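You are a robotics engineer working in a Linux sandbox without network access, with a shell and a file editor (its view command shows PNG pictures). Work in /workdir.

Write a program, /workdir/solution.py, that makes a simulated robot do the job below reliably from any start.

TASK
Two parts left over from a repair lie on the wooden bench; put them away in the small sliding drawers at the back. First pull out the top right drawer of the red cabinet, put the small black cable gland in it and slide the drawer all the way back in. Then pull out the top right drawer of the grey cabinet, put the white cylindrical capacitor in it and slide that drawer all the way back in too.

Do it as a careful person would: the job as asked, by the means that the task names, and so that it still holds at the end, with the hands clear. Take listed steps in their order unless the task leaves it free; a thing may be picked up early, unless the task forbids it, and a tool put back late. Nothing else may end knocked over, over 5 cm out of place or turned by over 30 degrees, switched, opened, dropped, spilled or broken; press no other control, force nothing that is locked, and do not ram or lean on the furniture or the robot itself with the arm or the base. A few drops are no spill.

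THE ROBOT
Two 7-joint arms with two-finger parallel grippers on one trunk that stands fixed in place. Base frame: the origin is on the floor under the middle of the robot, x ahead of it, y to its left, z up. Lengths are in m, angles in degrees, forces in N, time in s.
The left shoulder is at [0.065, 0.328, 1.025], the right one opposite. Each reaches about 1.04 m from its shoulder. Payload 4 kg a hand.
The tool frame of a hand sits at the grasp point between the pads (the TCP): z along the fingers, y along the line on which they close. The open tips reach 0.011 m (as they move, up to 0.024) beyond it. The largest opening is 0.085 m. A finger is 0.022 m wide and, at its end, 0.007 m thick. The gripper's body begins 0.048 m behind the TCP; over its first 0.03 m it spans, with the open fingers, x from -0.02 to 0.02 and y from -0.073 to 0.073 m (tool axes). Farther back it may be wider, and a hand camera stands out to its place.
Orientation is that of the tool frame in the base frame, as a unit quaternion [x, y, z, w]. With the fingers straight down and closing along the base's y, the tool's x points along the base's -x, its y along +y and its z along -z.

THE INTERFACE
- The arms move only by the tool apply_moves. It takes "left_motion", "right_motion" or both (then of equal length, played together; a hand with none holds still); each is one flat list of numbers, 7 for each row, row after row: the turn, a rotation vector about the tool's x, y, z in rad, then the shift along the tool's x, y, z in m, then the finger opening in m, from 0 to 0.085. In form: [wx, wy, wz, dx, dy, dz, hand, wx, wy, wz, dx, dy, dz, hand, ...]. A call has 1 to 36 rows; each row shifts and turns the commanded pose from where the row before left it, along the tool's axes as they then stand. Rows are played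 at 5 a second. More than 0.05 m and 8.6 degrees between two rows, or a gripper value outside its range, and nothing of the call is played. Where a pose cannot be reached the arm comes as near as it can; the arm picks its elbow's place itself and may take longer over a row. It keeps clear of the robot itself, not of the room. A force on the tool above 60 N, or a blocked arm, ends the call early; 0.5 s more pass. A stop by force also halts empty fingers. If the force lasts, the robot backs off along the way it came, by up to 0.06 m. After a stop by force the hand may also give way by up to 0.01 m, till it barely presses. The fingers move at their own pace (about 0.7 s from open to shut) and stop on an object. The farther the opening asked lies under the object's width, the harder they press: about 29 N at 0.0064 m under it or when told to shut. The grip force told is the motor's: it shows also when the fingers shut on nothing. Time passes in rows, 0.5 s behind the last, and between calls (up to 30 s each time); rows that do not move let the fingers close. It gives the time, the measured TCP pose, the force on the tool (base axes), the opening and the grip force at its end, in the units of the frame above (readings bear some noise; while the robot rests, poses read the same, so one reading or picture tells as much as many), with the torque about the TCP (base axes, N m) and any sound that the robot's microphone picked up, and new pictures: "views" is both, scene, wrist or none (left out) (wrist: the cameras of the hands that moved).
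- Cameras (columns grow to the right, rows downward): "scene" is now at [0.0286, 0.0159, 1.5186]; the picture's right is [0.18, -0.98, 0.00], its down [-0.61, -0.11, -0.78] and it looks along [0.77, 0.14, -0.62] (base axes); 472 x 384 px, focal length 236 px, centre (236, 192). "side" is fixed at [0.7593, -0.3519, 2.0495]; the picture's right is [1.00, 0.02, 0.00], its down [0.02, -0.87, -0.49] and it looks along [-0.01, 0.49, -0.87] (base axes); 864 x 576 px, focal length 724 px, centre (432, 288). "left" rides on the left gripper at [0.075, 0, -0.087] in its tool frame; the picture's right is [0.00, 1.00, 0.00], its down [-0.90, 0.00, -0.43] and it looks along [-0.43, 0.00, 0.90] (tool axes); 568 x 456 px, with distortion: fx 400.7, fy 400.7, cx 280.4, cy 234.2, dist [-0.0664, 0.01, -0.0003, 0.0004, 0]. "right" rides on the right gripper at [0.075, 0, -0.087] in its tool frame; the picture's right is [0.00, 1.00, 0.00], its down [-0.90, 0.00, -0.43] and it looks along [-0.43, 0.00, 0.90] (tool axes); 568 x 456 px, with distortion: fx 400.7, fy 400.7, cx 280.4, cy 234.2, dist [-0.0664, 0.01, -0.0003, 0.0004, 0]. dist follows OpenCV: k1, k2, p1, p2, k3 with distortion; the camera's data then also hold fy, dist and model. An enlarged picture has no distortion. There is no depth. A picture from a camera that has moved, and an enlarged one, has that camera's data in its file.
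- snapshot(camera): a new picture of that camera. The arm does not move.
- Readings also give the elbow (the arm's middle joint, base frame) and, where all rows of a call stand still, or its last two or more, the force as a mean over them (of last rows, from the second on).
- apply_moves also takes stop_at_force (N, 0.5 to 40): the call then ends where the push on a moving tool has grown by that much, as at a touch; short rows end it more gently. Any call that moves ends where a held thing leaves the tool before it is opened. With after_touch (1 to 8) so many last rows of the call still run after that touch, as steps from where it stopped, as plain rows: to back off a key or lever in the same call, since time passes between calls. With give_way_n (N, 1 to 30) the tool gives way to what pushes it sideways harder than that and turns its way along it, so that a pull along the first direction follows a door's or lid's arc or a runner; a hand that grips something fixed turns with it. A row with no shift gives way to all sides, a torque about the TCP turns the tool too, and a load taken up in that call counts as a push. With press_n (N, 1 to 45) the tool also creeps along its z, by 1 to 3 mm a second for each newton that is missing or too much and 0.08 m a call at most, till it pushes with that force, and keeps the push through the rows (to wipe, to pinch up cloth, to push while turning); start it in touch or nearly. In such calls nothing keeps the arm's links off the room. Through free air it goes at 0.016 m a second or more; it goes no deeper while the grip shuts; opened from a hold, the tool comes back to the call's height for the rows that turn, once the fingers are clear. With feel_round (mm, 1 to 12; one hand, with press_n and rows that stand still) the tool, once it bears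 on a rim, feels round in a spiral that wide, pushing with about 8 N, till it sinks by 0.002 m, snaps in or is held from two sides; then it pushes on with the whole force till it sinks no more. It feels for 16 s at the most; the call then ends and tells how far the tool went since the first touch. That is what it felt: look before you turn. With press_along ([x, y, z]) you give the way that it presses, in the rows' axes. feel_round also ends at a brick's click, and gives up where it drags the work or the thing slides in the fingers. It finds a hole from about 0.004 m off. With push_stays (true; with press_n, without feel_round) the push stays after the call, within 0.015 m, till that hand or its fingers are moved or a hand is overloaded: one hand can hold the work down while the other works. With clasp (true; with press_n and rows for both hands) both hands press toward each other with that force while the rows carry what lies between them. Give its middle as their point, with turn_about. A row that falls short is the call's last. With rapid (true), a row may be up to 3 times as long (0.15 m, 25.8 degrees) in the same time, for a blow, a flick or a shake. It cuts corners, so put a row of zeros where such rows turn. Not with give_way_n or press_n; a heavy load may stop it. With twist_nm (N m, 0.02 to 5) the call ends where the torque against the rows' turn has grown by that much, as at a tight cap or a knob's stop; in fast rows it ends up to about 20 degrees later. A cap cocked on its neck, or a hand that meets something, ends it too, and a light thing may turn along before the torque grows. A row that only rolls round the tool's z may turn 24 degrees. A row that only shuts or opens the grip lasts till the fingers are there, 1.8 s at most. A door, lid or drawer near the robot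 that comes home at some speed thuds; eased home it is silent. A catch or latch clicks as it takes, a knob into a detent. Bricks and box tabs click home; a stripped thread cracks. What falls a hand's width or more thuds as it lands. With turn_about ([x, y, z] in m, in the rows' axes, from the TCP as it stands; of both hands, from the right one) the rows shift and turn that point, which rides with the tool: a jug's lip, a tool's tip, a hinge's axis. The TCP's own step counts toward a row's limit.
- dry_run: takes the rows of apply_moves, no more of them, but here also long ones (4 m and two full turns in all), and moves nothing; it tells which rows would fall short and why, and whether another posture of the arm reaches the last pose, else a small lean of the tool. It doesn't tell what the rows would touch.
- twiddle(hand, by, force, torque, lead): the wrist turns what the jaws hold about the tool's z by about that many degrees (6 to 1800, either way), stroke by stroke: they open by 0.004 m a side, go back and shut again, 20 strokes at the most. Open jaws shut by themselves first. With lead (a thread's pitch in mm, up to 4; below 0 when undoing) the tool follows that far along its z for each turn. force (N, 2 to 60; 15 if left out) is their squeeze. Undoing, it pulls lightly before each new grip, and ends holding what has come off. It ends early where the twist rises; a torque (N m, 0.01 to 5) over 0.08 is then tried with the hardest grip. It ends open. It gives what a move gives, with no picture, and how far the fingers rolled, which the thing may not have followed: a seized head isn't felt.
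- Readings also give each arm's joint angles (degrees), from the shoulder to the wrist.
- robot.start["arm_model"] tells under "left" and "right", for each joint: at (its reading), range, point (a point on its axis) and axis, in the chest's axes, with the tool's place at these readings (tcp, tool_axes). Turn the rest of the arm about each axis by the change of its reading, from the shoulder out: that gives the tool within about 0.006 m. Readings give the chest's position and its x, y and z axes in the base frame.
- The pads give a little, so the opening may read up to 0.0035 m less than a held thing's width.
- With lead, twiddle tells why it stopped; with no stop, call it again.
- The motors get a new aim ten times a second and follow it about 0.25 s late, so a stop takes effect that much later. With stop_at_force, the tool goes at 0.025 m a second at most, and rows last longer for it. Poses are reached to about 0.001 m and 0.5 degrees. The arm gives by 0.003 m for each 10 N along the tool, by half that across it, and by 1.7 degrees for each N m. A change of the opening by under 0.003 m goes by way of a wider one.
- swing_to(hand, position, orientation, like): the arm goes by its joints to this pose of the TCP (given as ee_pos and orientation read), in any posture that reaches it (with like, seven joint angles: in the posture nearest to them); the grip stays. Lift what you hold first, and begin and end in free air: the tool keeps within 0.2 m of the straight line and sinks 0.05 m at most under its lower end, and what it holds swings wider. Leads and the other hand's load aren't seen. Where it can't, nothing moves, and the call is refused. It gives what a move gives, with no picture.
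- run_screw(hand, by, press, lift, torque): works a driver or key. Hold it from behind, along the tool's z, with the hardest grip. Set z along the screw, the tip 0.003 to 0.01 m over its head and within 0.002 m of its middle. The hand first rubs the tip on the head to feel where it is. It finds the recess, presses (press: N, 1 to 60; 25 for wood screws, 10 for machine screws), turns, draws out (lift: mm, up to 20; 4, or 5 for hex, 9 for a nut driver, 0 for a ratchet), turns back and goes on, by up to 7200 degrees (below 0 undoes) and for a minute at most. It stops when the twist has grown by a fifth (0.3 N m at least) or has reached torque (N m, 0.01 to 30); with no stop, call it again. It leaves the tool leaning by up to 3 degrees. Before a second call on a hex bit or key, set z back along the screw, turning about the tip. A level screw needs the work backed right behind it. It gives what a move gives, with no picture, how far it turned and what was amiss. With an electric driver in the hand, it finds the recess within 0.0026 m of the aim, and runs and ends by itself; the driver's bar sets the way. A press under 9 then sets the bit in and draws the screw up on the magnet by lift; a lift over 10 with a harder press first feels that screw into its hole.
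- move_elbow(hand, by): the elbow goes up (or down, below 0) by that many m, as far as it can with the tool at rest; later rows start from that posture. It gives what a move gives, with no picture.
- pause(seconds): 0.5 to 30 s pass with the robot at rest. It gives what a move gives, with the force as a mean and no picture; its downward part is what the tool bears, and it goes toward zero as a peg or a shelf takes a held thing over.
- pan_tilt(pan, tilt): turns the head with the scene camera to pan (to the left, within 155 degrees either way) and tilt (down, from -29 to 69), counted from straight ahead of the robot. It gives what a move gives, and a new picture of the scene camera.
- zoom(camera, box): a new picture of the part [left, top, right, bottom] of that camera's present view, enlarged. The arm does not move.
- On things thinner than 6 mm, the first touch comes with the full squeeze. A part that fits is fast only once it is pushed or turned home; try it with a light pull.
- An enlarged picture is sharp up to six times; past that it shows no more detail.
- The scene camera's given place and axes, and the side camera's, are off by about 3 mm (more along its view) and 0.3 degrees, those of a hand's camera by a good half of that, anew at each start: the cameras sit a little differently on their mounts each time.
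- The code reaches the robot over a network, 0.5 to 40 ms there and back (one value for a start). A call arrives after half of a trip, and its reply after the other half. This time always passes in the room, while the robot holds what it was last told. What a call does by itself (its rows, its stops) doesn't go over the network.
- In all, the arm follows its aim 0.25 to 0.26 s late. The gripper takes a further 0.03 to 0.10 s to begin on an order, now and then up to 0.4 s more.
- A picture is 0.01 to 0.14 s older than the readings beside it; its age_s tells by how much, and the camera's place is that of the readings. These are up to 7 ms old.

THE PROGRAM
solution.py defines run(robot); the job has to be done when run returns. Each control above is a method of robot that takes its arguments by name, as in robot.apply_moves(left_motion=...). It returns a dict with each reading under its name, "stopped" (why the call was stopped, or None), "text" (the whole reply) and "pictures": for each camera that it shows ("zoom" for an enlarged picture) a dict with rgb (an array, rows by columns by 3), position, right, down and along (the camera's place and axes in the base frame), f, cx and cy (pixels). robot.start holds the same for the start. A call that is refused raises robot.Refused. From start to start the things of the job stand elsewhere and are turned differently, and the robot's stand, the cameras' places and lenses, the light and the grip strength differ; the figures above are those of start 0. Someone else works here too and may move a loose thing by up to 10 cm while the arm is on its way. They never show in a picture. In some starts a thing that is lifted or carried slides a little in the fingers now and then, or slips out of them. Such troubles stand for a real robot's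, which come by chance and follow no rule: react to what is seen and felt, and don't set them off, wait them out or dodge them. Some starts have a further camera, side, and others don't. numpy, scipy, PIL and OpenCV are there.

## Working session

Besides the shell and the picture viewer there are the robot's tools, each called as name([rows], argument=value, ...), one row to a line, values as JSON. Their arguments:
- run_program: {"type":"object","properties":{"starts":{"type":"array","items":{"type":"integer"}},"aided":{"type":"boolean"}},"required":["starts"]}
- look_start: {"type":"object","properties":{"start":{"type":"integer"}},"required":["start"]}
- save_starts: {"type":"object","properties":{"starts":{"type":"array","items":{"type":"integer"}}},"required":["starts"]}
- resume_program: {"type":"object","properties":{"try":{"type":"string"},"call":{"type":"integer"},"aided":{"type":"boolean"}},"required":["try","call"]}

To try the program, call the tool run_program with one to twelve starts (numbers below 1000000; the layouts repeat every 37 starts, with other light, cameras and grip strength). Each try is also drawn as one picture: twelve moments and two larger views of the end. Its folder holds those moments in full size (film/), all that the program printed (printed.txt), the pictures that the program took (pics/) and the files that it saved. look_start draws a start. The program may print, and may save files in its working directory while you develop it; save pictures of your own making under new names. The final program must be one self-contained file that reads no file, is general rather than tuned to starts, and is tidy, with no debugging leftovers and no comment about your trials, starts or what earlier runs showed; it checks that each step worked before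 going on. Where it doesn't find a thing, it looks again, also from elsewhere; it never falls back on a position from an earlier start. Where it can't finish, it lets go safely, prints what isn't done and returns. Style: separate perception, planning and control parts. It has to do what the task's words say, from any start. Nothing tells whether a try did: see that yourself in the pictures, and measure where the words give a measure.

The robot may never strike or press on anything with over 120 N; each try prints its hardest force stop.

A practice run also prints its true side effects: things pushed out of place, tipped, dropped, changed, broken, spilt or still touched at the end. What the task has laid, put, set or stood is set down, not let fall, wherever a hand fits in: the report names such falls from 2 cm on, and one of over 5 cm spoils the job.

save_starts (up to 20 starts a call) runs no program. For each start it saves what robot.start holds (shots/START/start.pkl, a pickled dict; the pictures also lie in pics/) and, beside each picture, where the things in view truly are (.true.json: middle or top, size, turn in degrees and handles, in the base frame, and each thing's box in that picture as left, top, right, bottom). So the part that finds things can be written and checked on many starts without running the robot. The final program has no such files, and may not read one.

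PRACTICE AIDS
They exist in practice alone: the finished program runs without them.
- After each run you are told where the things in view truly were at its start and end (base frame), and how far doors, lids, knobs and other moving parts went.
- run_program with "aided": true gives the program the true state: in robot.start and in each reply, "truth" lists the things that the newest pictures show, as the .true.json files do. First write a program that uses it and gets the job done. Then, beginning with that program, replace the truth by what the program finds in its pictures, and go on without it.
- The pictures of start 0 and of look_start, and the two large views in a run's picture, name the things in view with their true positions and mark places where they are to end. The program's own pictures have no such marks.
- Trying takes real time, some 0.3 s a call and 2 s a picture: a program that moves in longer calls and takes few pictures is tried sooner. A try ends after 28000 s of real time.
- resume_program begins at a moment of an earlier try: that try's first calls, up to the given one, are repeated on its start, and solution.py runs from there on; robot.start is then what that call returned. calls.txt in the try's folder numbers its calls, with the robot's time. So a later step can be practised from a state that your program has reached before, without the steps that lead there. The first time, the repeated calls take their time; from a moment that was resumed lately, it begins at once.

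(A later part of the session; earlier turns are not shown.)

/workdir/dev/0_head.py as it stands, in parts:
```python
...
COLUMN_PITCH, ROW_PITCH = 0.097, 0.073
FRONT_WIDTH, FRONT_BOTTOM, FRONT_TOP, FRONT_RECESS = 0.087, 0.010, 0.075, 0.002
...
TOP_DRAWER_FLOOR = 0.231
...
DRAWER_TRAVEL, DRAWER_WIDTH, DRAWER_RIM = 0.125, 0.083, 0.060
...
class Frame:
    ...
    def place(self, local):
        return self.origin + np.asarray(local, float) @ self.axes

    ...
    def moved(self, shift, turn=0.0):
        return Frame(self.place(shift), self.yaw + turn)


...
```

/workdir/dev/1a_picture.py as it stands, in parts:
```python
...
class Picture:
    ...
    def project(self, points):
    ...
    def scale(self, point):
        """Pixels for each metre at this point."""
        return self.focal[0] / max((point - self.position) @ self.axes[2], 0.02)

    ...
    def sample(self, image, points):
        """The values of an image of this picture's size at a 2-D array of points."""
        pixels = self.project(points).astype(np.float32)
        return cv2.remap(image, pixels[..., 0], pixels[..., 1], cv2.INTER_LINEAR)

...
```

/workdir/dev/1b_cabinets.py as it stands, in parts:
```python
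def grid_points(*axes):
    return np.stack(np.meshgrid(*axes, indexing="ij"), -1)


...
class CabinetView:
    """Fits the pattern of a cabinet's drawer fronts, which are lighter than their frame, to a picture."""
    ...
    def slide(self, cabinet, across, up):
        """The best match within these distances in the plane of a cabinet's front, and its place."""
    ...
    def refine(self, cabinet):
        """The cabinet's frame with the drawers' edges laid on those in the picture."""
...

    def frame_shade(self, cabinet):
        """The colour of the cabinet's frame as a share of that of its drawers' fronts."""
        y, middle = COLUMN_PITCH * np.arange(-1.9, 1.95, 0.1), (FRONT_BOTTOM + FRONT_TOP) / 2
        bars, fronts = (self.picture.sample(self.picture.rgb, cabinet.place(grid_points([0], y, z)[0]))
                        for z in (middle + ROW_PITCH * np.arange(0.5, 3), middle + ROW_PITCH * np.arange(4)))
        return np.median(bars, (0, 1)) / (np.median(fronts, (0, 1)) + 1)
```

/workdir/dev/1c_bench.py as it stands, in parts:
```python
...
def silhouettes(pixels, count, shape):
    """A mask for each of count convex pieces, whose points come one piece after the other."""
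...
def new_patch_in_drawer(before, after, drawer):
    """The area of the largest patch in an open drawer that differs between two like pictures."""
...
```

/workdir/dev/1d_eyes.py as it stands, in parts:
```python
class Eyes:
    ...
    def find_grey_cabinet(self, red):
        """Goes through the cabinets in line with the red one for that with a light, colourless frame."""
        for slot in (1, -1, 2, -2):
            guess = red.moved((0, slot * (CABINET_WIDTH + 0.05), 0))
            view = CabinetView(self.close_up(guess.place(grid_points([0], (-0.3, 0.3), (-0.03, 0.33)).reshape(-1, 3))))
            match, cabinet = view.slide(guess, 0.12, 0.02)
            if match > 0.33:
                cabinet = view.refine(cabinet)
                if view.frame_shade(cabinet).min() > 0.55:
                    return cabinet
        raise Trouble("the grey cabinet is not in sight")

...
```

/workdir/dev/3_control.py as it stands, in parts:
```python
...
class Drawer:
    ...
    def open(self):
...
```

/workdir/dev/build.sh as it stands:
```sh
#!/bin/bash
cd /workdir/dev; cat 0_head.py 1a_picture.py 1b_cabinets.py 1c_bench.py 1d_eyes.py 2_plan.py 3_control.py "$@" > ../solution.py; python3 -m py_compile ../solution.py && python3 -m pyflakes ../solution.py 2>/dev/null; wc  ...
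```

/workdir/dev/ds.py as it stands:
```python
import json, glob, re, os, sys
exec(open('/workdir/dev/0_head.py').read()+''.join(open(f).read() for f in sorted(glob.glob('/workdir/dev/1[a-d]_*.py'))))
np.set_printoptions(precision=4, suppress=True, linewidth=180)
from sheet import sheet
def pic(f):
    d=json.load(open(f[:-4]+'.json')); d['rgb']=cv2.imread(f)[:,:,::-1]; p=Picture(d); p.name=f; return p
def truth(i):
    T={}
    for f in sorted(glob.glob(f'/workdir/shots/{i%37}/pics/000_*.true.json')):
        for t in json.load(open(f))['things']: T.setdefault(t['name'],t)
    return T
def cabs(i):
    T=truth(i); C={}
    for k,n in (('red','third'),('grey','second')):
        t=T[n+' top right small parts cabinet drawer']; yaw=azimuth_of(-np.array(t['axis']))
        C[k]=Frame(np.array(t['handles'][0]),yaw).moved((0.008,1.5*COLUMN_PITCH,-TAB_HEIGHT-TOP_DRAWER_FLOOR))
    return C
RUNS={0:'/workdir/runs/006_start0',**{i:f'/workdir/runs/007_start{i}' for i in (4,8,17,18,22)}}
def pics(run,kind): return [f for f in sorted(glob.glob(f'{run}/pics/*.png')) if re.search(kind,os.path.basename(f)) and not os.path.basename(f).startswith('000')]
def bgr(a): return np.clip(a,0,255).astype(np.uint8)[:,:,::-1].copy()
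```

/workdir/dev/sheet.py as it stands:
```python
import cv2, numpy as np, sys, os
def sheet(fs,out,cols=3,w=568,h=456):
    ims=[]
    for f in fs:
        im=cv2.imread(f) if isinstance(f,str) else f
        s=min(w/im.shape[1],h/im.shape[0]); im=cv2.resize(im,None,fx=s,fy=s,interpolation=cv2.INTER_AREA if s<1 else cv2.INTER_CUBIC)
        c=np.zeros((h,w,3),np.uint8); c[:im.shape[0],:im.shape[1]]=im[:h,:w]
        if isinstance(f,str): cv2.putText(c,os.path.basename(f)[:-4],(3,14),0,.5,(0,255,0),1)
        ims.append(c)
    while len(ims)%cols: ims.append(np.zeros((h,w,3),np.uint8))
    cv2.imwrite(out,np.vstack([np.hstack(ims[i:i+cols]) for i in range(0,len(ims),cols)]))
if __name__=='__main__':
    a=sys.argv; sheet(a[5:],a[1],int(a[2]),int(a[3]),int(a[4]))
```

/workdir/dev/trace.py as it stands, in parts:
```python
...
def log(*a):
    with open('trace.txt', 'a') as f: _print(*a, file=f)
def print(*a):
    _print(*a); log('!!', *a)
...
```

```bash
cd /workdir/dev; python3 - <<'E'
import re
s=open('1b_cabinets.py').read()
a=s.index('    def frame_shade'); 
s=s[:a]+'''    def frame_shade(self, cabinet):
        """The colour of the upright bars between the drawers, as a share of that of the drawers' fronts."""
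        z = np.add.outer(ROW_PITCH * np.arange(4), np.linspace(FRONT_BOTTOM + 0.012, FRONT_TOP - 0.012, 5)).ravel()
        bars, fronts = (self.picture.sample(self.picture.rgb, cabinet.place(grid_points([0], COLUMN_PITCH * y, z)[0]))
                        for y in (np.arange(-1, 2), np.arange(-1.5, 2)))
        return np.percentile(bars, 30, (0, 1)) / (np.median(fronts, (0, 1)) + 1)


'''
open('1b_cabinets.py','w').write(s)
E
cat > t9.py <<'E'
from ds import *
from multiprocessing import Pool
def one(r):
    i=int(r.split('start')[1]); C=cabs(i); z=pics(r,'zoom'); out=[]
    red=C['red']
    for k,f in zip((0,1,-1,2,-2),z[:5]):
        if i in (6,) and k in (2,-2) or i==20 and k==-2: continue
        v=CabinetView(pic(f)); m,c=v.slide(red.moved((0,k*.45,0)),.12,.02)
        if m<.25: out.append('%d: %.2f'%(k,m)); continue
        c=v.refine(c); P=v.picture
        out.append('%d: %.2f %s'%(k,m,v.frame_shade(c).round(2)))
    return '%2d '%i+' | '.join(out)
if __name__=='__main__':
    print('\n'.join(Pool(os.cpu_count()).map(one,sorted(glob.glob('../data/008_*')))))
E
python3 t9.py; ls ../data/008_start0 ../data/008_start0/pics | head -40
```

```text
 0 0: 0.76 [0.78 0.31 0.3 ] | 1: 0.46 [0.86 0.83 0.83] | -1: 0.74 [0.2  0.18 0.18] | 2: 0.68 [0.36 0.5  0.74] | -2: 0.24
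 1 0: 0.66 [0.73 0.24 0.22] | 1: 0.50 [0.62 0.59 0.61] | -1: 0.70 [0.19 0.17 0.17] | 2: 0.71 [0.3  0.42 0.67] | -2: 0.25 [0.99 0.98 0.98]
14 0: 0.71 [0.66 0.18 0.17] | 1: 0.41 [0.8  0.79 0.79] | -1: 0.74 [0.21 0.18 0.18] | 2: 0.66 [0.33 0.43 0.67] | -2: 0.26 [0.99 0.98 0.98]
15 0: 0.72 [0.64 0.23 0.22] | 1: 0.52 [0.79 0.77 0.78] | -1: 0.72 [0.22 0.2  0.2 ] | 2: 0.38 [0.98 0.98 0.98] | -2: 0.25 [0.98 0.97 0.96]
17 0: 0.72 [0.72 0.25 0.23] | 1: 0.47 [0.61 0.59 0.59] | -1: 0.70 [0.2  0.18 0.18] | 2: 0.69 [0.34 0.44 0.62] | -2: 0.26 [0.98 0.99 0.98]
18 0: 0.70 [0.65 0.21 0.19] | 1: 0.41 [0.85 0.82 0.84] | -1: 0.71 [0.22 0.2  0.2 ] | 2: 0.33 [0.87 0.88 0.88] | -2: 0.25
20 0: 0.76 [0.61 0.21 0.19] | 1: 0.51 [0.76 0.74 0.74] | -1: 0.71 [0.17 0.15 0.14] | 2: 0.33 [0.9 0.9 0.9]
22 0: 0.74 [0.74 0.22 0.21] | 1: 0.50 [0.81 0.79 0.8 ] | -1: 0.74 [0.19 0.18 0.17] | 2: 0.70 [0.33 0.46 0.72] | -2: 0.25
26 0: 0.66 [0.75 0.22 0.19] | 1: 0.43 [0.53 0.51 0.51] | -1: 0.70 [0.21 0.18 0.17] | 2: 0.73 [0.26 0.36 0.55] | -2: 0.25 [0.95 0.96 0.95]
 4 0: 0.72 [0.73 0.26 0.24] | 1: 0.50 [0.77 0.74 0.74] | -1: 0.54 [0.2  0.18 0.17] | 2: 0.68 [0.34 0.45 0.67] | -2: 0.09
 6 0: 0.69 [0.68 0.24 0.22] | 1: 0.47 [0.61 0.58 0.58] | -1: 0.54 [0.22 0.19 0.18]
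 8 0: 0.75 [0.72 0.26 0.25] | 1: 0.49 [0.74 0.73 0.75] | -1: 0.62 [0.19 0.17 0.17] | 2: 0.73 [0.34 0.46 0.7 ] | -2: 0.07
../data/008_start0:
balls1.pkl
calls.txt
film
film.png
pics
printed.txt
solution.py
trace.txt

../data/008_start0/pics:
000_left.json
000_left.png
000_right.json
000_right.png
000_scene.json
000_scene.png
000_side.json
000_side.png
017_scene.json
017_scene.png
018_zoom.json
018_zoom.png
019_scene.json
019_scene.png
020_zoom.json
020_zoom.png
021_scene.json
021_scene.png
022_zoom.json
022_zoom.png
023_scene.json
023_scene.png
024_zoom.json
024_zoom.png
025_scene.json
025_scene.png
026_zoom.json
026_zoom.png
029_scene.json
```

```bash
cd /workdir; python3 dev/sheet.py /tmp/s.png 4 472 384 data/008_start18/pics/0{18,20,22,24}_zoom.png data/008_start26/pics/0{18,20,22,24}_zoom.png 2>&1 | tail -1; ls data/008_start18/pics | grep zoom.png | head; ls data/008_start26/pics | grep zoom.png | head
```

```text
AttributeError: 'NoneType' object has no attribute 'shape'
017_zoom.png
019_zoom.png
021_zoom.png
023_zoom.png
025_zoom.png
029_zoom.png
031_zoom.png
033_zoom.png
035_zoom.png
037_zoom.png
018_zoom.png
020_zoom.png
022_zoom.png
024_zoom.png
026_zoom.png
030_zoom.png
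032_zoom.png
034_zoom.png
036_zoom.png
038_zoom.png
```

```bash
cd /workdir; python3 dev/sheet.py /tmp/s.png 4 472 384 data/008_start18/pics/0{17,19,21,23}_zoom.png data/008_start26/pics/0{18,20,22,24}_zoom.png 2>&1 | tail -1
```

```text
(no output)
```

View /tmp/s.png

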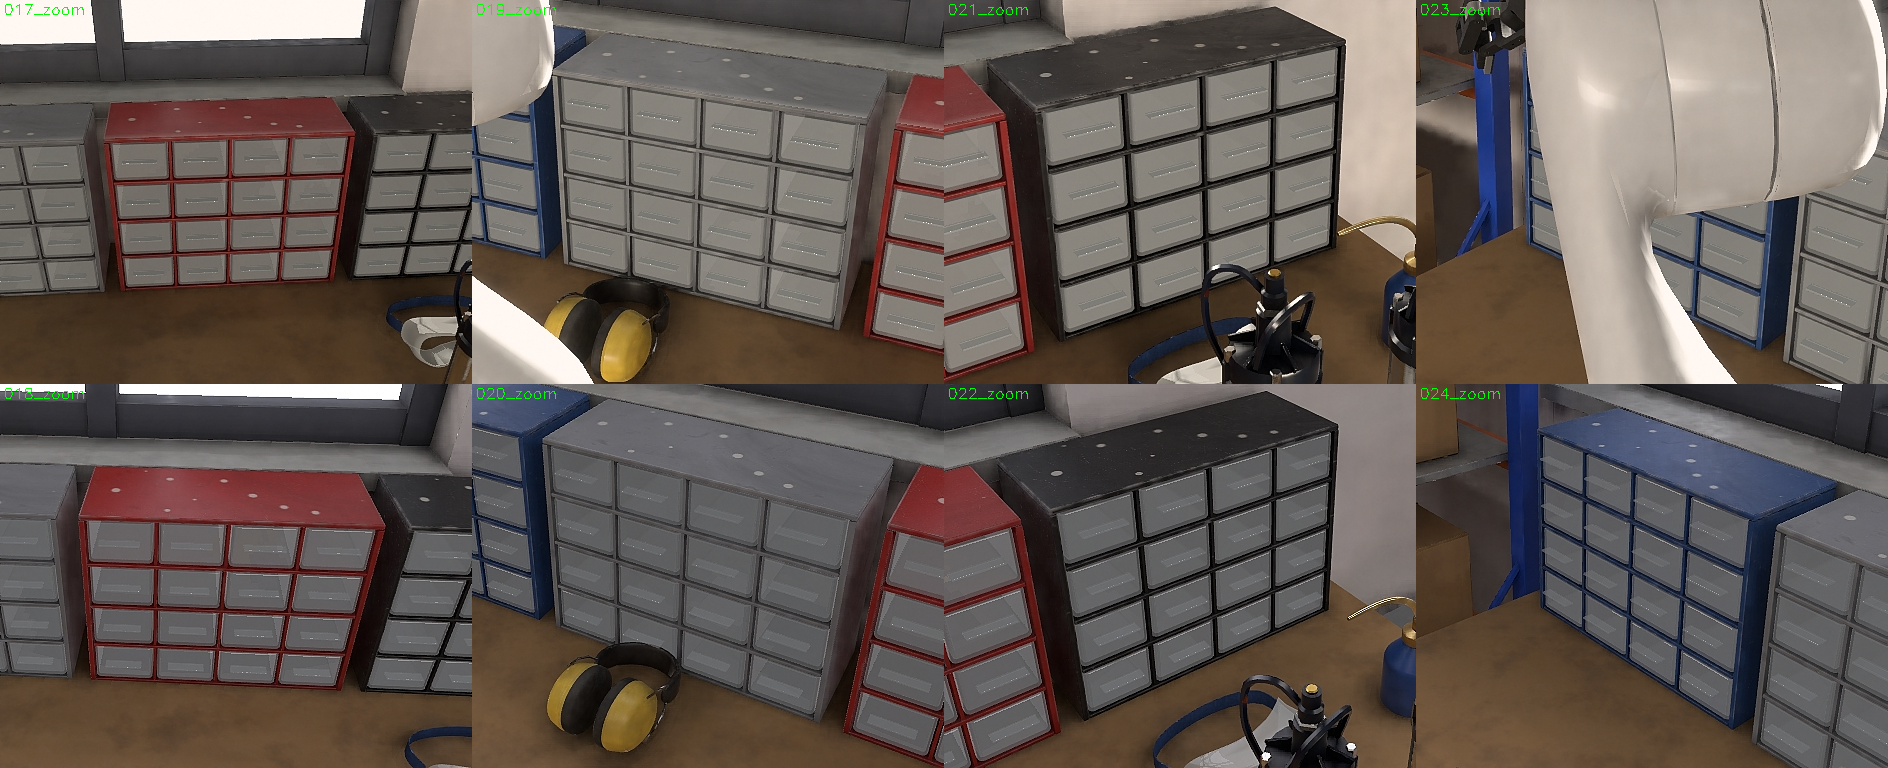

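```bash
cd /workdir/dev; python3 - <<'E'
s=open('1d_eyes.py').read()
s=s.replace('''                if view.frame_shade(cabinet).min() > 0.55:
                    return cabinet
''','''                shade = view.frame_shade(cabinet)
                if shade.min() > 0.38 and shade.max() < min(1.25 * shade.min(), 0.96):
                    return cabinet
''')
open('1d_eyes.py','w').write(s)
E
./build.sh trace.py
```

```text
1525 ../solution.py
```

run_program(starts=[0], aided=true)

```text
start 0: the program ran to its end; ended at 276 s after 135 calls; force stops 0; side effects: none; picture: runs/009_start0/film.png
truly, at the start (base frame, m): third top right small parts cabinet drawer middle [1.035, -0.155, 1.098], slid to 0.0 (shut 0.0, open 0.125); cable gland middle [0.623, 0.221, 0.867], turned -157.0 degrees; third top right small parts cabinet drawer inside top [1.037, -0.155, 1.081], turned -90.0 degrees; second top right small parts cabinet drawer middle [1.035, 0.275, 1.098], slid to 0.0 (shut 0.0, open 0.125); capacitor middle [0.561, -0.02, 0.881], turned 109.0 degrees; second top right small parts cabinet drawer inside top [1.037, 0.275, 1.081], turned -90.0 degrees; returned pump middle [0.558, -0.447, 0.99], turned -105.0 degrees; returned pump middle [0.59, -0.304, 0.99], turned -70.0 degrees
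truly, at the end (base frame, m): third top right small parts cabinet drawer middle [1.035, -0.155, 1.098], slid to -0.0 (shut 0.0, open 0.125); cable gland middle [1.081, -0.146, 1.09], turned 13.0 degrees; third top right small parts cabinet drawer inside top [1.037, -0.155, 1.081], turned -90.0 degrees; second top right small parts cabinet drawer middle [1.035, 0.275, 1.098], slid to -0.0 (shut 0.0, open 0.125); capacitor middle [1.008, 0.267, 1.096], turned 95.0 degrees; second top right small parts cabinet drawer inside top [1.037, 0.275, 1.081], turned -90.0 degrees
truly, parts that move: third top right small parts cabinet drawer slides from 0 (shut) to 125 (open) mm: 0 at the start, 0 to 124.8 on the way, -0 at the end; second top right small parts cabinet drawer slides from 0 (shut) to 125 (open) mm: 0 at the start, 0 to 124.8 on the way, -0 at the end; fourth top third small parts cabinet drawer slides from 0 (shut) to 125 (open) mm: 0 at the start, 0 to 0 on the way, 0 at the end; fourth top second small parts cabinet drawer slides from 0 (shut) to 125 (open) mm: 0 at the start, 0 to 0 on the way, 0 at the end; fourth top right small parts cabinet drawer slides from 0 (shut) to 125 (open) mm: 0 at the start, 0 to 0 on the way, 0 at the end; fourth top left small parts cabinet drawer slides from 0 (shut) to 125 (open) mm: 0 at the start, 0 to 0 on the way, 0 at the end; fourth second third small parts cabinet drawer slides from 0 (shut) to 125 (open) mm: 0 at the start, 0 to 0 on the way, 0 at the end; fourth second second small parts cabinet drawer slides from 0 (shut) to 125 (open) mm: 0 at the start, 0 to 0 on the way, 0 at the end
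Both parts are put away, and both drawers are shut.
```

```bash
cd /workdir; cut -c1-210 runs/009_start0/trace.txt
```

```text
1 3s _traced<line l [0.3731 0.3352 1.2202] F [-0.1, -0.6, -0.1] gap 0.085 q [113 -29  67  74  29 114 144]   
2 6s _traced<line r [ 0.3736 -0.3356  1.218 ] F [-0.2, -0.3, -0.2] gap 0.0855 q [108 -24  71  75  24 111 150]   
3 8s _traced<swing l [0.4145 0.4451 1.2157] F [0.3, -0.1, -0.6] gap 0.085 q [ 94 -23  80  73  24 102 108] like d0  
4 11s _traced<swing l [0.398  0.6063 1.2276] F [-0.1, -0.2, 0.0] gap 0.085 q [ 75 -19  91  71  20  91  70] like d2  
5 13s _traced<swing l [0.2523 0.8212 1.2318] F [-0.9, 1.1, -0.1] gap 0.085 q [ 58 -16 110  71  18  73  30] like d5  
6 16s _traced<swing l [-0.0446  0.9208  1.2746] F [-0.1, -0.5, 0.3] gap 0.085 q [ 41 -12 133  72  14  55  -7] like d6  
7 19s _traced<swing r [ 0.4146 -0.4535  1.2172] F [-0.7, 0.2, 0.1] gap 0.0855 q [ 90 -19  84  73  20 100 113] like d1  
8 21s _traced<swing r [ 0.3939 -0.6157  1.2315] F [0.1, 0.7, 0.4] gap 0.0855 q [ 72 -16  95  71  17  89  74] like d0  
9 23s _traced<swing r [ 0.3118 -0.7623  1.2324] F [-0.3, -0.6, 0.4] gap 0.0855 q [ 64 -13 112  71  13  77  49] like d3  
10 25s _traced<swing r [ 0.16   -0.8767  1.246 ] F [-0.1, 0.2, 0.3] gap 0.0855 q [ 52 -14 120  71  15  66  20] like d4  
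11 28s _traced<swing r [-0.0446 -0.9203  1.2746] F [0.6, 0.3, -0.3] gap 0.0855 q [ 41 -12 132  72  14  56  -7] like d6  
12 _traced<turn_head<find_red_cabinet pan_tilt {'pan': 10.6, 'tilt': 36.0}
13 _traced<zoom<find_red_cabinet zoom {'camera': 'scene', 'box': [212, 91, 401, 245]}
  > frame_shade [0.7667 0.3032 0.2955]
  > find_red_cabinet Frame [ 0.9646 -0.01    0.8458] yaw -0.55
14 _traced<turn_head<face pan_tilt {'pan': 24.277457733281253, 'tilt': 26.878310233925127}
15 _traced<zoom<close_up zoom {'camera': 'scene', 'box': [185, 147, 307, 246]}
  > frame_shade [0.849  0.8273 0.8263]
  > find_grey_cabinet Frame [0.9605 0.4196 0.8495] yaw -0.34
16 _traced<turn_head<face pan_tilt {'pan': 2.428790289593863, 'tilt': 46.563206085856116}
17 _traced<zoom<find_parts zoom {'camera': 'scene', 'box': [131, 128, 288, 256]}
  > find cable gland mid [0.6288 0.223  0.8628] standing match 0.66 TRUE [0.623, 0.221, 0.867] tilt 0 yaw -157.0
  > find capacitor mid [ 0.5617 -0.0205  0.8728] standing match 0.97 TRUE [0.561, -0.02, 0.881] tilt 0 yaw 109.0
18 _traced<zoom<find_parts zoom {'camera': 'scene', 'box': [288, 128, 445, 256]}
  > find None
  > find None
19 _traced<zoom<find_parts zoom {'camera': 'scene', 'box': [0, 128, 157, 256]}
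  > find None
  > find None
20 _traced<zoom<find_parts zoom {'camera': 'scene', 'box': [314, 149, 472, 277]}
  > find None
  > find None
21 _traced<zoom<find_parts zoom {'camera': 'scene', 'box': [157, 149, 314, 277]}
  > find cable gland mid [0.6282 0.2226 0.8628] standing match 0.67 TRUE [0.623, 0.221, 0.867] tilt 0 yaw -157.0
  > find capacitor mid [ 0.5618 -0.0205  0.8728] standing match 0.97 TRUE [0.561, -0.02, 0.881] tilt 0 yaw 109.0
22 _traced<zoom<find_parts zoom {'camera': 'scene', 'box': [26, 149, 183, 277]}
  > find cable gland mid [0.666  0.6835 0.8546] lying 167 match 0.54 TRUE [0.623, 0.221, 0.867] tilt 0 yaw -157.0
  > find None
23 _traced<zoom<find_parts zoom {'camera': 'scene', 'box': [157, 42, 314, 170]}
  > find None
  > find None
  > find_parts cable gland mid [0.6282 0.2226 0.8628] standing match 0.67 TRUE [0.623, 0.221, 0.867] tilt 0 yaw -157.0; capacitor mid [ 0.5617 -0.0205  0.8728] standing match 0.97 TRUE [0.561, -0.02, 0.881] til
24 57s _traced<swing r [ 0.2396 -0.8815  1.3888] F [0.1, -0.1, -0.7] gap 0.0855 q [ 35  -3  98  72  21  49 -18] like d1  
25 60s _traced<swing r [ 0.525  -0.7163  1.4092] F [0.0, -0.5, 0.1] gap 0.0855 q [ 33   7  69  73  27  42 -28] like d3  
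26 62s _traced<swing r [ 0.7279 -0.4549  1.3251] F [0.9, -0.1, -0.3] gap 0.0855 q [ 26  16  33  74  36  35 -40] like d1  
27 64s _traced<swing r [ 0.7834 -0.1538  1.196 ] F [0.4, 0.1, 0.1] gap 0.0855 q [ 22  25   1  75  41  28 -49] like d1  
28 66s _traced<grip r [ 0.7835 -0.1537  1.197 ] F [-0.3, 0.2, 0.2] gap 0.0785 q [ 22  25   1  74  41  28 -49]   
29 _traced<look<check_cabinet snapshot {'camera': 'right'}
  > check_cabinet Frame [ 0.9608 -0.011   0.8525] yaw 0.01
30 68s _traced<line r [ 0.8958 -0.1568  1.1153] F [-0.1, 0.9, 0.3] gap 0.0785 q [ 16  43  -1  58  39  25 -44]   
31 71s _traced<line r [ 0.933  -0.1567  1.1143] F [-0.6, -0.3, 0.5] gap 0.0785 q [ 14  49  -5  47  36  30 -38]   
32 72s _traced<grip r [ 0.9329 -0.1558  1.1147] F [-0.4, 3.6, 0.5] gap 0.0556 q [ 14  49  -6  47  36  30 -37]   
33 73s _traced<line r [ 0.9329 -0.1557  1.1146] F [-0.4, 1.1, 0.6] gap 0.0556 q [ 14  49  -5  47  36  30 -38]   
34 74s _traced<line r [ 0.9328 -0.1557  1.1145] F [0.2, 1.6, 0.8] gap 0.0556 q [ 14  49  -5  47  36  30 -38]   
35 76s _traced<grip r [ 0.933  -0.1563  1.1147] F [0.0, 0.7, 0.5] gap 0.0641 q [ 14  49  -5  47  36  30 -37]   
36 78s _traced<line r [ 0.9402 -0.1569  1.1139] F [-0.4, -0.4, -0.1] gap 0.0641 q [ 14  50  -6  44  35  31 -36]  TOUCH 
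37 79s _traced<line r [ 0.936  -0.1559  1.1153] F [0.0, -0.2, 0.3] gap 0.0641 q [ 14  50  -6  45  36  30 -37]   
38 81s _traced<grip r [ 0.936  -0.1555  1.1151] F [0.1, 2.2, 0.4] gap 0.0555 q [ 14  50  -6  46  36  30 -37]   
39 86s _traced<line r [ 0.8211 -0.1556  1.1141] F [-0.6, 2.8, -0.8] gap 0.0555 q [ 26  33  11  78  42  16 -55]   
40 88s _traced<line r [ 0.8122 -0.1554  1.1138] F [0.6, 1.5, -0.5] gap 0.0555 q [ 27  32  12  80  43  16 -56]  TOUCH 
41 90s _traced<grip r [ 0.8122 -0.1553  1.1139] F [-0.4, -0.3, 0.1] gap 0.0783 q [ 27  32  12  80  43  16 -56]   
42 91s _traced<line r [ 0.782  -0.1567  1.1148] F [-0.4, -0.1, -0.5] gap 0.0783 q [ 32  28  18  86  45  13 -60]   
43 93s _traced<line r [ 0.7784 -0.157   1.203 ] F [-0.9, 0.6, 0.2] gap 0.0783 q [ 23  24   4  75  36  28 -44]   
44 _traced<look<open snapshot {'camera': 'right'}
45 _traced<turn_head<face pan_tilt {'pan': 2.4287902895938633, 'tilt': 46.27459087900805}
  > choose_grasp Grasp right az 15 tilt 45 [0.62   0.2204 0.8877]
46 97s _traced<swing r [0.7448 0.0663 1.2213] F [-0.6, -0.8, 1.2] gap 0.0783 q [ 42  32   4  62  46  35 -64] like d1  
47 99s _traced<swing r [0.6203 0.2205 0.9636] F [0.0, 1.0, -0.1] gap 0.0783 q [ 56  48   2  65  44  38 -68] like d2  
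48 101s _traced<grip r [0.6201 0.2205 0.9626] F [0.7, 0.7, -0.3] gap 0.0783 q [ 56  48   2  65  44  38 -69]   
49 _traced<look<find_from_hand snapshot {'camera': 'right'}
  > find cable gland mid [0.6235 0.222  0.8695] standing match 0.75 TRUE [0.623, 0.221, 0.867] tilt 0 yaw -157.0
  > find_from_hand cable gland mid [0.6235 0.222  0.8695] standing match 0.75 TRUE [0.623, 0.221, 0.867] tilt 0 yaw -157.0
50 105s _traced<grip r [0.6201 0.2204 0.9624] F [-0.7, 0.3, 0.4] gap 0.0564 q [ 56  48   2  65  44  38 -69]   
51 106s _traced<line r [0.6154 0.2188 0.9436] F [-0.5, 0.0, -0.7] gap 0.0564 q [ 57  49   4  67  46  36 -72]   
52 109s _traced<line r [0.6155 0.2195 0.8942] F [-0.4, -0.4, -0.5] gap 0.0564 q [ 59  53   7  70  48  30 -77]   
53 111s _traced<grip r [0.6155 0.2195 0.8944] F [0.0, -1.0, -0.5] gap 0.014 q [ 59  53   7  70  48  30 -77]   
54 113s _traced<line r [0.616  0.22   0.9692] F [-0.4, -0.1, -0.7] gap 0.014 q [ 56  48   2  65  43  39 -68]   
55 115s _traced<swing r [0.7616 0.0668 1.263 ] F [0.7, -0.5, 0.0] gap 0.014 q [ 41  36   6  44  26  46 -46] like d1  
56 117s _traced<swing r [ 0.8742 -0.1558  1.2288] F [-0.2, -0.8, -0.7] gap 0.014 q [ 17  42   0  36  18  50 -22] like d0  
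57 121s _traced<line r [ 0.8996 -0.155   1.1553] F [0.7, 0.7, -0.3] gap 0.014 q [ 17  45   2  43  19  40 -25]   
58 125s _traced<line r [ 0.8983 -0.1556  1.1319] F [-0.1, 0.6, 1.1] gap 0.014 q [ 18  45   3  48  20  36 -27]  TOUCH 
59 126s _traced<line r [ 0.8985 -0.1558  1.1368] F [0.3, 0.1, -0.1] gap 0.014 q [ 18  45   3  47  20  36 -27]   
60 127s _traced<grip r [ 0.8985 -0.1557  1.1367] F [0.3, 0.3, 0.4] gap 0.0218 q [ 18  45   3  47  20  36 -27]   
61 130s _traced<line r [ 0.8744 -0.1549  1.2287] F [0.2, 0.6, 0.1] gap 0.022 q [ 18  42   1  36  18  50 -22]   
62 132s _traced<line r [ 0.7788 -0.1557  1.2027] F [0.1, 0.3, 0.7] gap 0.0218 q [ 28  24  12  75  29  26 -40]   
63 134s _traced<grip r [ 0.7786 -0.1557  1.2027] F [0.1, 0.0, -1.1] gap 0.0788 q [ 28  24  12  75  29  26 -40]   
64 _traced<look<shows snapshot {'camera': 'right'}
  > new_patch_in_drawer 0.00015
65 135s _traced<line r [ 0.7786 -0.1557  1.2027] F [-0.5, 0.1, -0.9] gap 0.0788 q [ 28  24  12  75  29  26 -40]   
66 137s _traced<grip r [ 0.7786 -0.1557  1.2027] F [0.5, 0.6, 0.6] gap 0.0686 q [ 28  24  12  75  29  26 -40]   
67 139s _traced<line r [ 0.7798 -0.1553  1.1141] F [0.1, 0.3, -0.6] gap 0.0686 q [ 36  29  24  87  35  11 -52]   
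68 145s _traced<line r [ 0.929  -0.1569  1.1144] F [-0.6, 0.4, -0.9] gap 0.0686 q [ 17  48   3  48  26  28 -33]   
69 147s _traced<grip r [ 0.929  -0.157   1.1144] F [0.3, 0.2, 0.5] gap 0.0647 q [ 17  48   3  48  26  28 -33]   
70 149s _traced<line r [ 0.94   -0.1557  1.1141] F [-0.6, -0.3, -0.4] gap 0.0647 q [ 16  50   2  44  25  29 -31]  TOUCH ['heard: click']
71 151s _traced<grip r [ 0.9402 -0.1557  1.1151] F [0.1, 0.4, 1.3] gap 0.0789 q [ 16  50   2  44  25  30 -31]   
72 152s _traced<line r [ 0.9098 -0.156   1.1145] F [0.1, -0.6, 1.0] gap 0.0789 q [ 19  45   6  55  26  25 -35]   
73 154s _traced<line r [ 0.7797 -0.1552  1.204 ] F [1.3, -0.4, -0.6] gap 0.0789 q [ 28  24  11  75  30  27 -40]   
74 157s _traced<swing r [ 0.6839 -0.6349  1.2265] F [-0.3, -0.4, 0.1] gap 0.0789 q [ -5  20  21  73  15  37 -23] like d1  
75 159s _traced<swing r [ 0.3438 -0.9113  1.2479] F [-0.4, -0.7, -0.7] gap 0.0789 q [-36  15  32  72   0  46  -7] like d1  
76 161s _traced<swing r [-0.0444 -0.9206  1.275 ] F [-0.9, -0.5, 0.5] gap 0.0789 q [-68  11  42  71 -14  56  10] like d1  
77 _traced<turn_head<face pan_tilt {'pan': 2.4287902895938633, 'tilt': 46.27459087900805}
78 _traced<zoom<find_parts zoom {'camera': 'scene', 'box': [131, 128, 288, 256]}
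  > find capacitor mid [ 0.5565 -0.0203  0.8795] standing match 0.97 TRUE [0.561, -0.02, 0.881] tilt 0 yaw 109.0
79 _traced<zoom<find_parts zoom {'camera': 'scene', 'box': [288, 128, 445, 256]}
  > find None
80 _traced<zoom<find_parts zoom {'camera': 'scene', 'box': [0, 128, 157, 256]}
  > find None
81 _traced<zoom<find_parts zoom {'camera': 'scene', 'box': [314, 149, 472, 277]}
  > find None
82 _traced<zoom<find_parts zoom {'camera': 'scene', 'box': [157, 149, 314, 277]}
  > find capacitor mid [ 0.5564 -0.0203  0.8795] standing match 0.97 TRUE [0.561, -0.02, 0.881] tilt 0 yaw 109.0
83 _traced<zoom<find_parts zoom {'camera': 'scene', 'box': [26, 149, 183, 277]}
  > find None
84 _traced<zoom<find_parts zoom {'camera': 'scene', 'box': [157, 42, 314, 170]}
  > find None
  > find_parts capacitor mid [ 0.5565 -0.0203  0.8795] standing match 0.97 TRUE [0.561, -0.02, 0.881] tilt 0 yaw 109.0
85 175s _traced<swing l [0.5102 0.7145 1.3717] F [-1.0, 0.3, 0.0] gap 0.085 q [ 45   9 100  77 -23  43  16] like d1  
86 178s _traced<swing l [0.7797 0.2754 1.2008] F [1.0, -0.3, 0.9] gap 0.085 q [ 46  29  64  83 -58  30  38] like d5  
87 180s _traced<grip l [0.7797 0.2754 1.2008] F [-0.2, 0.1, -0.1] gap 0.0786 q [ 46  29  64  83 -58  30  38]   
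88 _traced<look<check_cabinet snapshot {'camera': 'left'}
  > check_cabinet Frame [0.9603 0.4203 0.8475] yaw 0.15
89 183s _traced<line l [0.895  0.2749 1.109 ] F [-0.7, -0.1, 0.3] gap 0.0786 q [ 30  46  52  68 -70  28  42]   
90 185s _traced<line l [0.9334 0.2749 1.11  ] F [0.3, 0.3, 0.2] gap 0.0786 q [ 26  52  55  56 -67  32  33]   
91 187s _traced<grip l [0.9334 0.2744 1.11  ] F [0.1, 2.0, 1.2] gap 0.0554 q [ 26  52  55  56 -68  32  32]   
92 188s _traced<line l [0.9334 0.2744 1.1099] F [0.7, 0.1, 1.9] gap 0.0554 q [ 26  52  55  56 -68  32  32]   
93 189s _traced<line l [0.9334 0.2744 1.1097] F [0.5, 0.2, 0.2] gap 0.0554 q [ 26  52  55  56 -68  32  32]   
94 191s _traced<grip l [0.9334 0.2744 1.1097] F [0.0, -0.1, 0.2] gap 0.0649 q [ 26  52  55  56 -68  32  32]   
95 193s _traced<line l [0.9401 0.274  1.1096] F [-0.5, 0.1, 0.2] gap 0.0649 q [ 26  53  55  54 -67  33  30]  TOUCH 
96 194s _traced<line l [0.9359 0.2742 1.1098] F [-0.4, 0.4, 0.3] gap 0.0649 q [ 26  52  54  56 -67  32  31]   
97 195s _traced<grip l [0.9358 0.2745 1.1096] F [1.7, 0.0, -1.3] gap 0.0556 q [ 26  52  55  56 -67  32  31]   
98 201s _traced<line l [0.8226 0.2743 1.1088] F [0.4, -0.8, -1.3] gap 0.0556 q [ 34  35  46  85 -73  18  53]   
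99 203s _traced<line l [0.8115 0.2743 1.109 ] F [0.2, -1.7, 0.1] gap 0.0556 q [ 34  33  45  87 -74  16  56]  TOUCH 
100 206s _traced<grip l [0.8107 0.2747 1.1086] F [-0.5, 1.5, 1.2] gap 0.0785 q [ 34  33  45  87 -74  16  56]   
101 208s _traced<line l [0.7818 0.2744 1.1109] F [-0.9, 0.8, 0.4] gap 0.0785 q [ 35  28  42  93 -75  13  60]   
102 209s _traced<line l [0.7784 0.2741 1.199 ] F [-0.6, 0.1, -0.2] gap 0.0785 q [ 46  28  62  83 -56  28  36]   
103 _traced<look<open snapshot {'camera': 'left'}
104 _traced<turn_head<face pan_tilt {'pan': 2.4287902895938633, 'tilt': 46.487764622048196}
  > choose_grasp Grasp left az -60 tilt 15 [ 0.5557 -0.0189  0.911 ]
105 214s _traced<swing l [0.7552 0.2143 1.2306] F [-0.4, -0.4, 0.1] gap 0.0785 q [ 42  23  49  76 -36  36  32] like d2  
106 216s _traced<swing l [ 0.5553 -0.0187  0.9862] F [0.5, 0.1, 0.4] gap 0.0788 q [ 44  34  21  74 -22  63  42] like d2  
107 217s _traced<grip l [ 0.5557 -0.0184  0.9863] F [1.3, 0.0, 0.1] gap 0.0784 q [ 43  34  21  74 -22  63  42]   
108 _traced<look<find_from_hand snapshot {'camera': 'left'}
  > find capacitor mid [ 0.5584 -0.0177  0.8745] standing match 0.93 TRUE [0.561, -0.02, 0.881] tilt 0 yaw 109.0
  > find_from_hand capacitor mid [ 0.5584 -0.0177  0.8745] standing match 0.93 TRUE [0.561, -0.02, 0.881] tilt 0 yaw 109.0
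109 221s _traced<grip l [ 0.5557 -0.0184  0.9863] F [0.0, 1.1, 0.1] gap 0.0647 q [ 43  34  21  74 -22  63  42]   
110 222s _traced<line l [ 0.5578 -0.0164  0.9567] F [0.2, -0.7, -0.3] gap 0.0647 q [ 43  36  20  77 -23  58  43]   
111 225s _traced<line l [ 0.5572 -0.0162  0.9052] F [-0.8, -0.3, -0.7] gap 0.0647 q [ 42  38  18  82 -25  51  46]   
112 227s _traced<grip l [ 0.5568 -0.0164  0.9062] F [0.2, -0.6, -0.1] gap 0.029 q [ 42  38  18  81 -25  51  46]   
113 230s _traced<line l [ 0.5572 -0.0156  0.9823] F [-0.4, 0.3, -1.5] gap 0.029 q [ 42  34  19  74 -21  62  42]   
114 232s _traced<swing l [0.8029 0.2841 1.3364] F [0.0, -0.8, 0.7] gap 0.029 q [ 14  25  19  51 -10  46   9] like d1  
115 233s _traced<swing l [0.8623 0.2741 1.2238] F [0.8, 0.0, -0.3] gap 0.029 q [ 14  35  19  51 -12  40   1] like d2  
116 237s _traced<line l [0.8872 0.2736 1.1507] F [0.2, -0.6, -0.7] gap 0.029 q [ 14  39  18  57 -12  30   2]   
117 240s _traced<line l [0.8865 0.275  1.1368] F [-0.6, 0.6, 0.7] gap 0.029 q [ 13  39  17  59 -12  28   2]  TOUCH 
118 241s _traced<line l [0.8866 0.2751 1.1387] F [-0.5, -0.2, -1.2] gap 0.029 q [ 13  39  17  59 -12  28   2]   
119 242s _traced<grip l [0.8866 0.2743 1.1385] F [0.1, 0.1, 0.4] gap 0.0371 q [ 13  39  17  58 -12  29   2]   
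120 246s _traced<line l [0.8627 0.2743 1.2244] F [0.1, 0.5, -0.2] gap 0.0371 q [ 14  35  18  50 -11  41   0]   
121 247s _traced<line l [0.7785 0.274  1.1984] F [0.0, -0.8, 0.1] gap 0.0371 q [21 21 20 82 -6 18 -1]   
122 249s _traced<grip l [0.7787 0.2736 1.1982] F [0.8, 0.5, -0.2] gap 0.0783 q [21 21 21 82 -6 18 -1]   
123 _traced<look<shows snapshot {'camera': 'left'}
  > new_patch_in_drawer 0.00069
124 250s _traced<line l [0.7787 0.2736 1.1983] F [-0.6, -0.5, 0.5] gap 0.0783 q [21 21 21 82 -6 18 -1]   
125 252s _traced<grip l [0.7787 0.2736 1.1983] F [0.4, -0.1, 0.0] gap 0.0684 q [21 21 21 82 -6 18 -1]   
126 254s _traced<line l [0.7802 0.2752 1.1093] F [0.6, 0.7, 0.2] gap 0.0684 q [18 25 16 93 -8  4  1]   
127 260s _traced<line l [0.9288 0.2742 1.1108] F [-0.5, -0.5, 0.2] gap 0.0684 q [11 45 13 57 -9 20  0]   
128 262s _traced<grip l [0.9289 0.2732 1.1107] F [-0.5, 0.2, -0.6] gap 0.0645 q [11 45 13 57 -9 20  0]   
129 264s _traced<line l [0.9402 0.2753 1.111 ] F [-1.5, -1.0, -0.2] gap 0.0645 q [10 46 13 53 -9 22  0]  TOUCH ['heard: click']
130 266s _traced<grip l [0.9402 0.2753 1.1111] F [-0.2, -0.2, -0.3] gap 0.0785 q [10 46 13 53 -9 22  0]   
131 267s _traced<line l [0.9103 0.2746 1.1102] F [-0.8, -0.6, -0.7] gap 0.0785 q [11 42 13 62 -9 17  0]   
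132 270s _traced<line l [0.7798 0.2752 1.1984] F [0.0, 0.6, 0.1] gap 0.0785 q [19 21 18 82 -4 18 -2]   
133 272s _traced<swing l [0.6518 0.682  1.2238] F [-0.3, -0.3, 0.2] gap 0.0785 q [-9 18 27 78 -8 31  2] like d1  
134 274s _traced<swing l [0.3275 0.9195 1.2499] F [-0.3, -0.1, -0.2] gap 0.0785 q [-39  14  34  75 -11  43   6] like d0  
135 276s _traced<swing l [-0.0446  0.9204  1.2745] F [-0.8, -0.2, -0.4] gap 0.0785 q [-67  11  43  72 -15  56  10] like d1  
!! Both parts are put away, and both drawers are shut.
```

View /workdir/runs/009_start0/film.png

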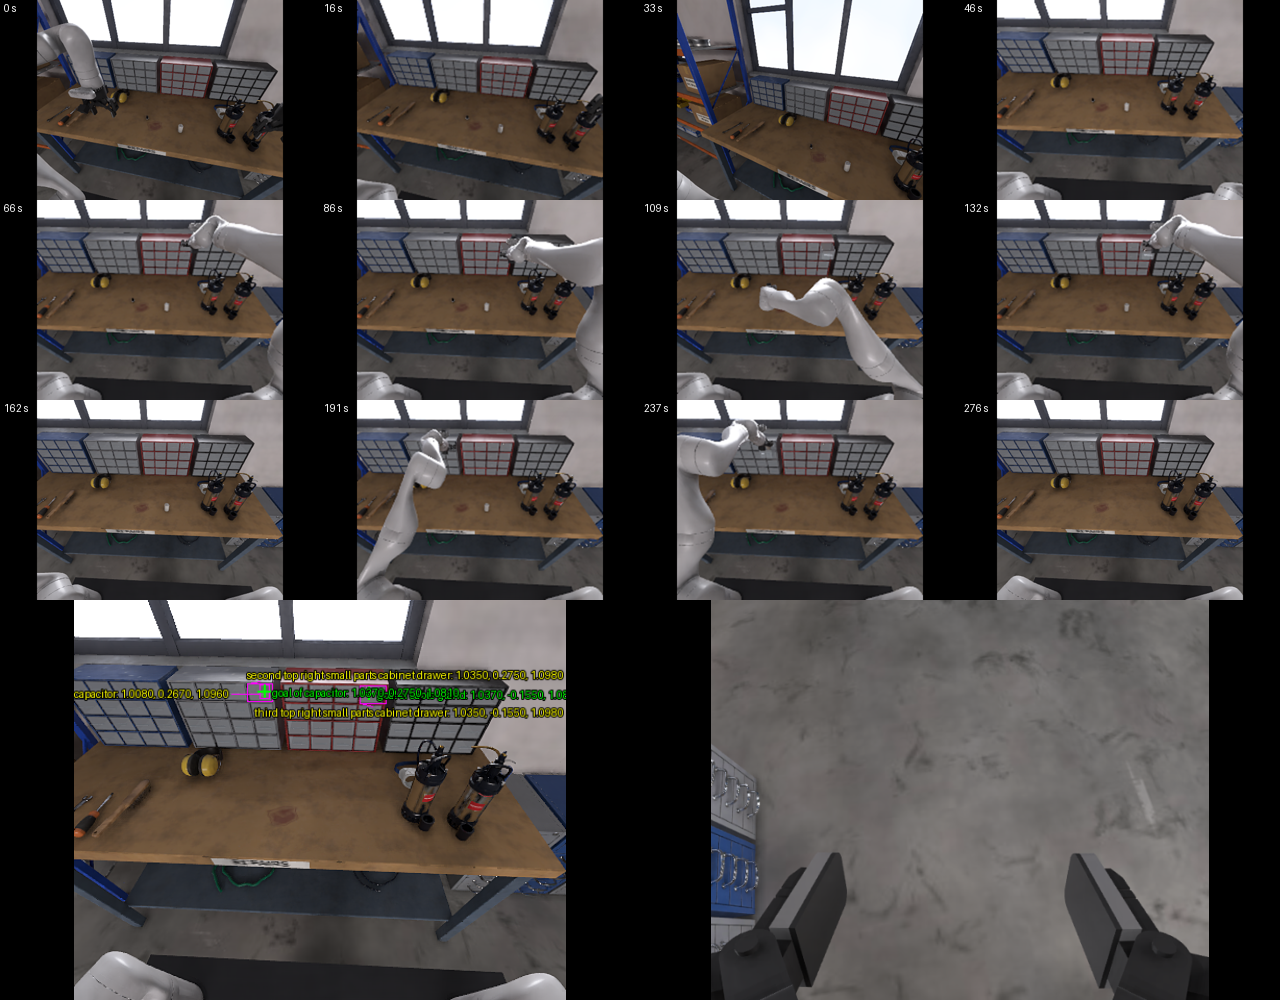

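```bash
cd /workdir; cp -r runs/009_start0 data/; ls runs/009_start0 runs/009_start0/pics | tr '\n' ' '; cd runs/009_start0/pics; python3 /workdir/dev/sheet.py /tmp/s.png 4 454 365 $(ls *_right.png *_left.png | grep -v ^000 | sort)
```

```text
runs/009_start0: balls1.pkl balls2.pkl balls3.pkl balls4.pkl balls5.pkl calls.txt film film.png map1.png map2.png map3.png map4.png map5.png pics printed.txt solution.py trace.txt  runs/009_start0/pics: 000_left.json 000_left.png 000_right.json 000_right.png 000_scene.json 000_scene.png 000_side.json 000_side.png 017_scene.json 017_scene.png 018_zoom.json 018_zoom.png 019_scene.json 019_scene.png 020_zoom.json 020_zoom.png 021_scene.json 021_scene.png 022_zoom.json 022_zoom.png 023_zoom.json 023_zoom.png 024_zoom.json 024_zoom.png 026_zoom.json 026_zoom.png 027_zoom.json 027_zoom.png 029_zoom.json 029_zoom.png 030_zoom.json 030_zoom.png 039_right.json 039_right.png 058_right.json 058_right.png 059_scene.json 059_scene.png 064_right.json 064_right.png 083_right.json 083_right.png 098_scene.json 098_scene.png 099_zoom.json 099_zoom.png 100_zoom.json 100_zoom.png 101_zoom.json 101_zoom.png 102_zoom.json 102_zoom.png 103_zoom.json 103_zoom.png 104_zoom.json 104_zoom.png 105_zoom.json 105_zoom.png 111_left.json 111_left.png 128_left.json 128_left.png 129_scene.json 129_scene.png 133_left.json 133_left.png 150_left.json 150_left.png 
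```

View /tmp/s.png

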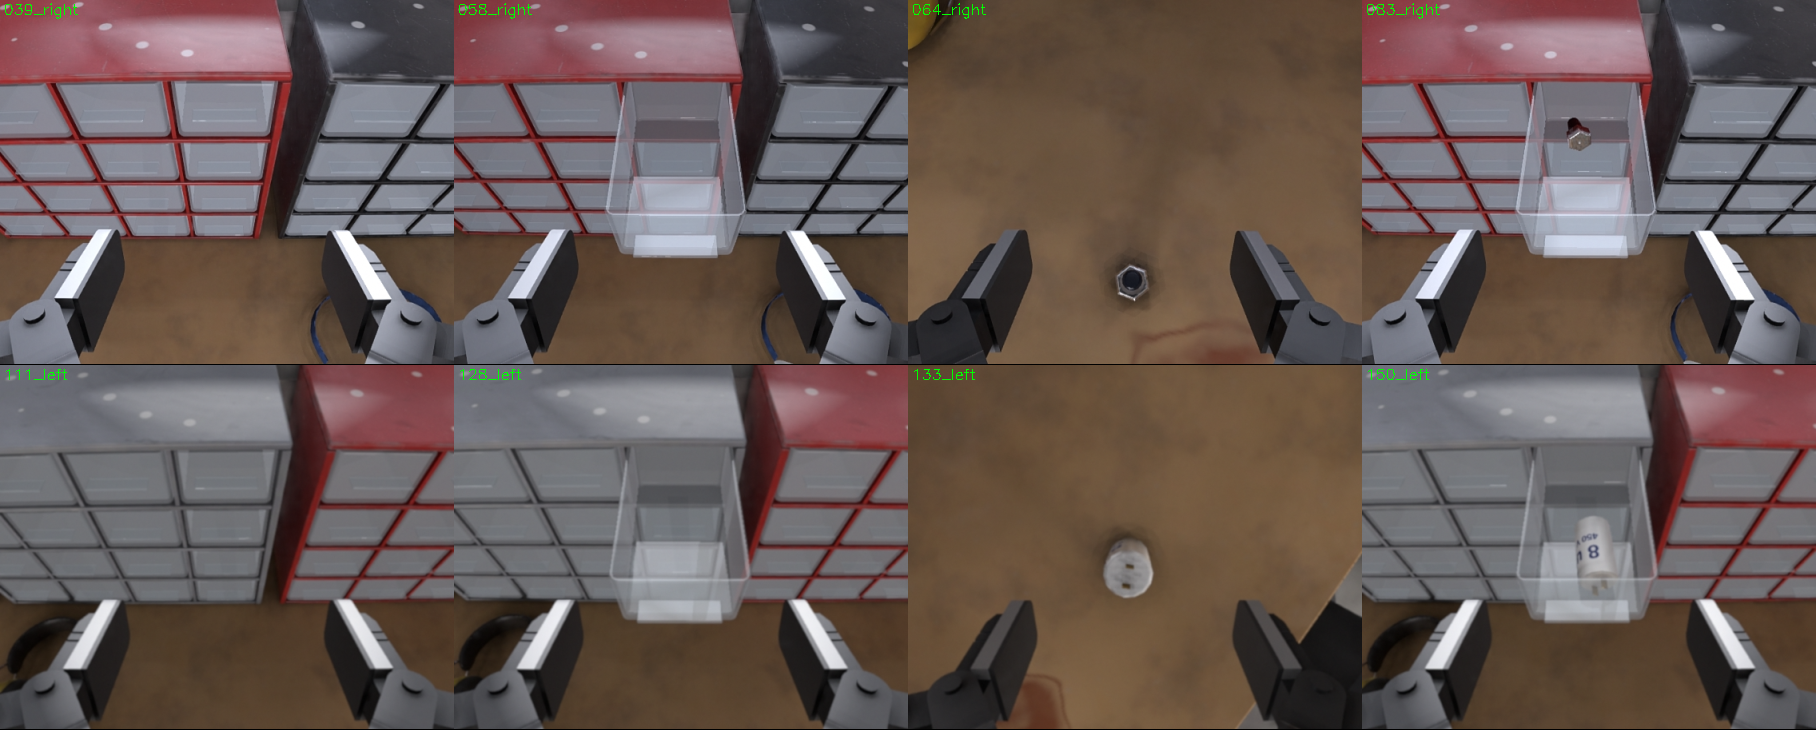

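```bash
cd /workdir/dev; cat > t10.py <<'E'
from ds import *
r='../data/009_start0/pics/'
out=[]
for a,b,k in (('058_right','083_right','red'),('128_left','150_left','grey')):
    before,after=pic(r+a+'.png'),pic(r+b+'.png'); drawer=cabs(0)[k].moved((0,-1.5*COLUMN_PITCH,TOP_DRAWER_FLOOR))
    inside = drawer.place(grid_points((-DRAWER_TRAVEL, 0.02), (-DRAWER_WIDTH / 2, DRAWER_WIDTH / 2), (0, 0.04)))
    region = silhouettes(after.project(inside.reshape(-1, 3)), 1, after.rgb.shape[:2])[0] > 0.5
    old, new = (np.log(cv2.GaussianBlur(picture.rgb, (0, 0), 2) + 10) for picture in (before, after))
    change = np.abs(new - old - np.median((new - old)[region], 0)).max(-1)
    print(new_patch_in_drawer(before,after,drawer), after.scale(drawer.place((-DRAWER_TRAVEL / 2, 0, 0.015))))
    im=np.dstack([change*1000,change*1000,change*1000+region*60]); out.append(bgr(im))
m=[cv2.resize(cv2.imread(f'../data/009_start0/map{i}.png'),None,fx=2,fy=2,interpolation=cv2.INTER_NEAREST) for i in (1,2,3)]
top=np.hstack(out); bot=np.hstack(m); W=max(top.shape[1],bot.shape[1])
cv2.imwrite('/tmp/s.png',np.vstack([np.pad(x,((0,0),(0,W-x.shape[1]),(0,0))) for x in (top,bot)]))
E
python3 t10.py
```

```text
0.00015745480380688573 1507.8688022434012
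0.0006812684295504164 1527.2242685579088
```

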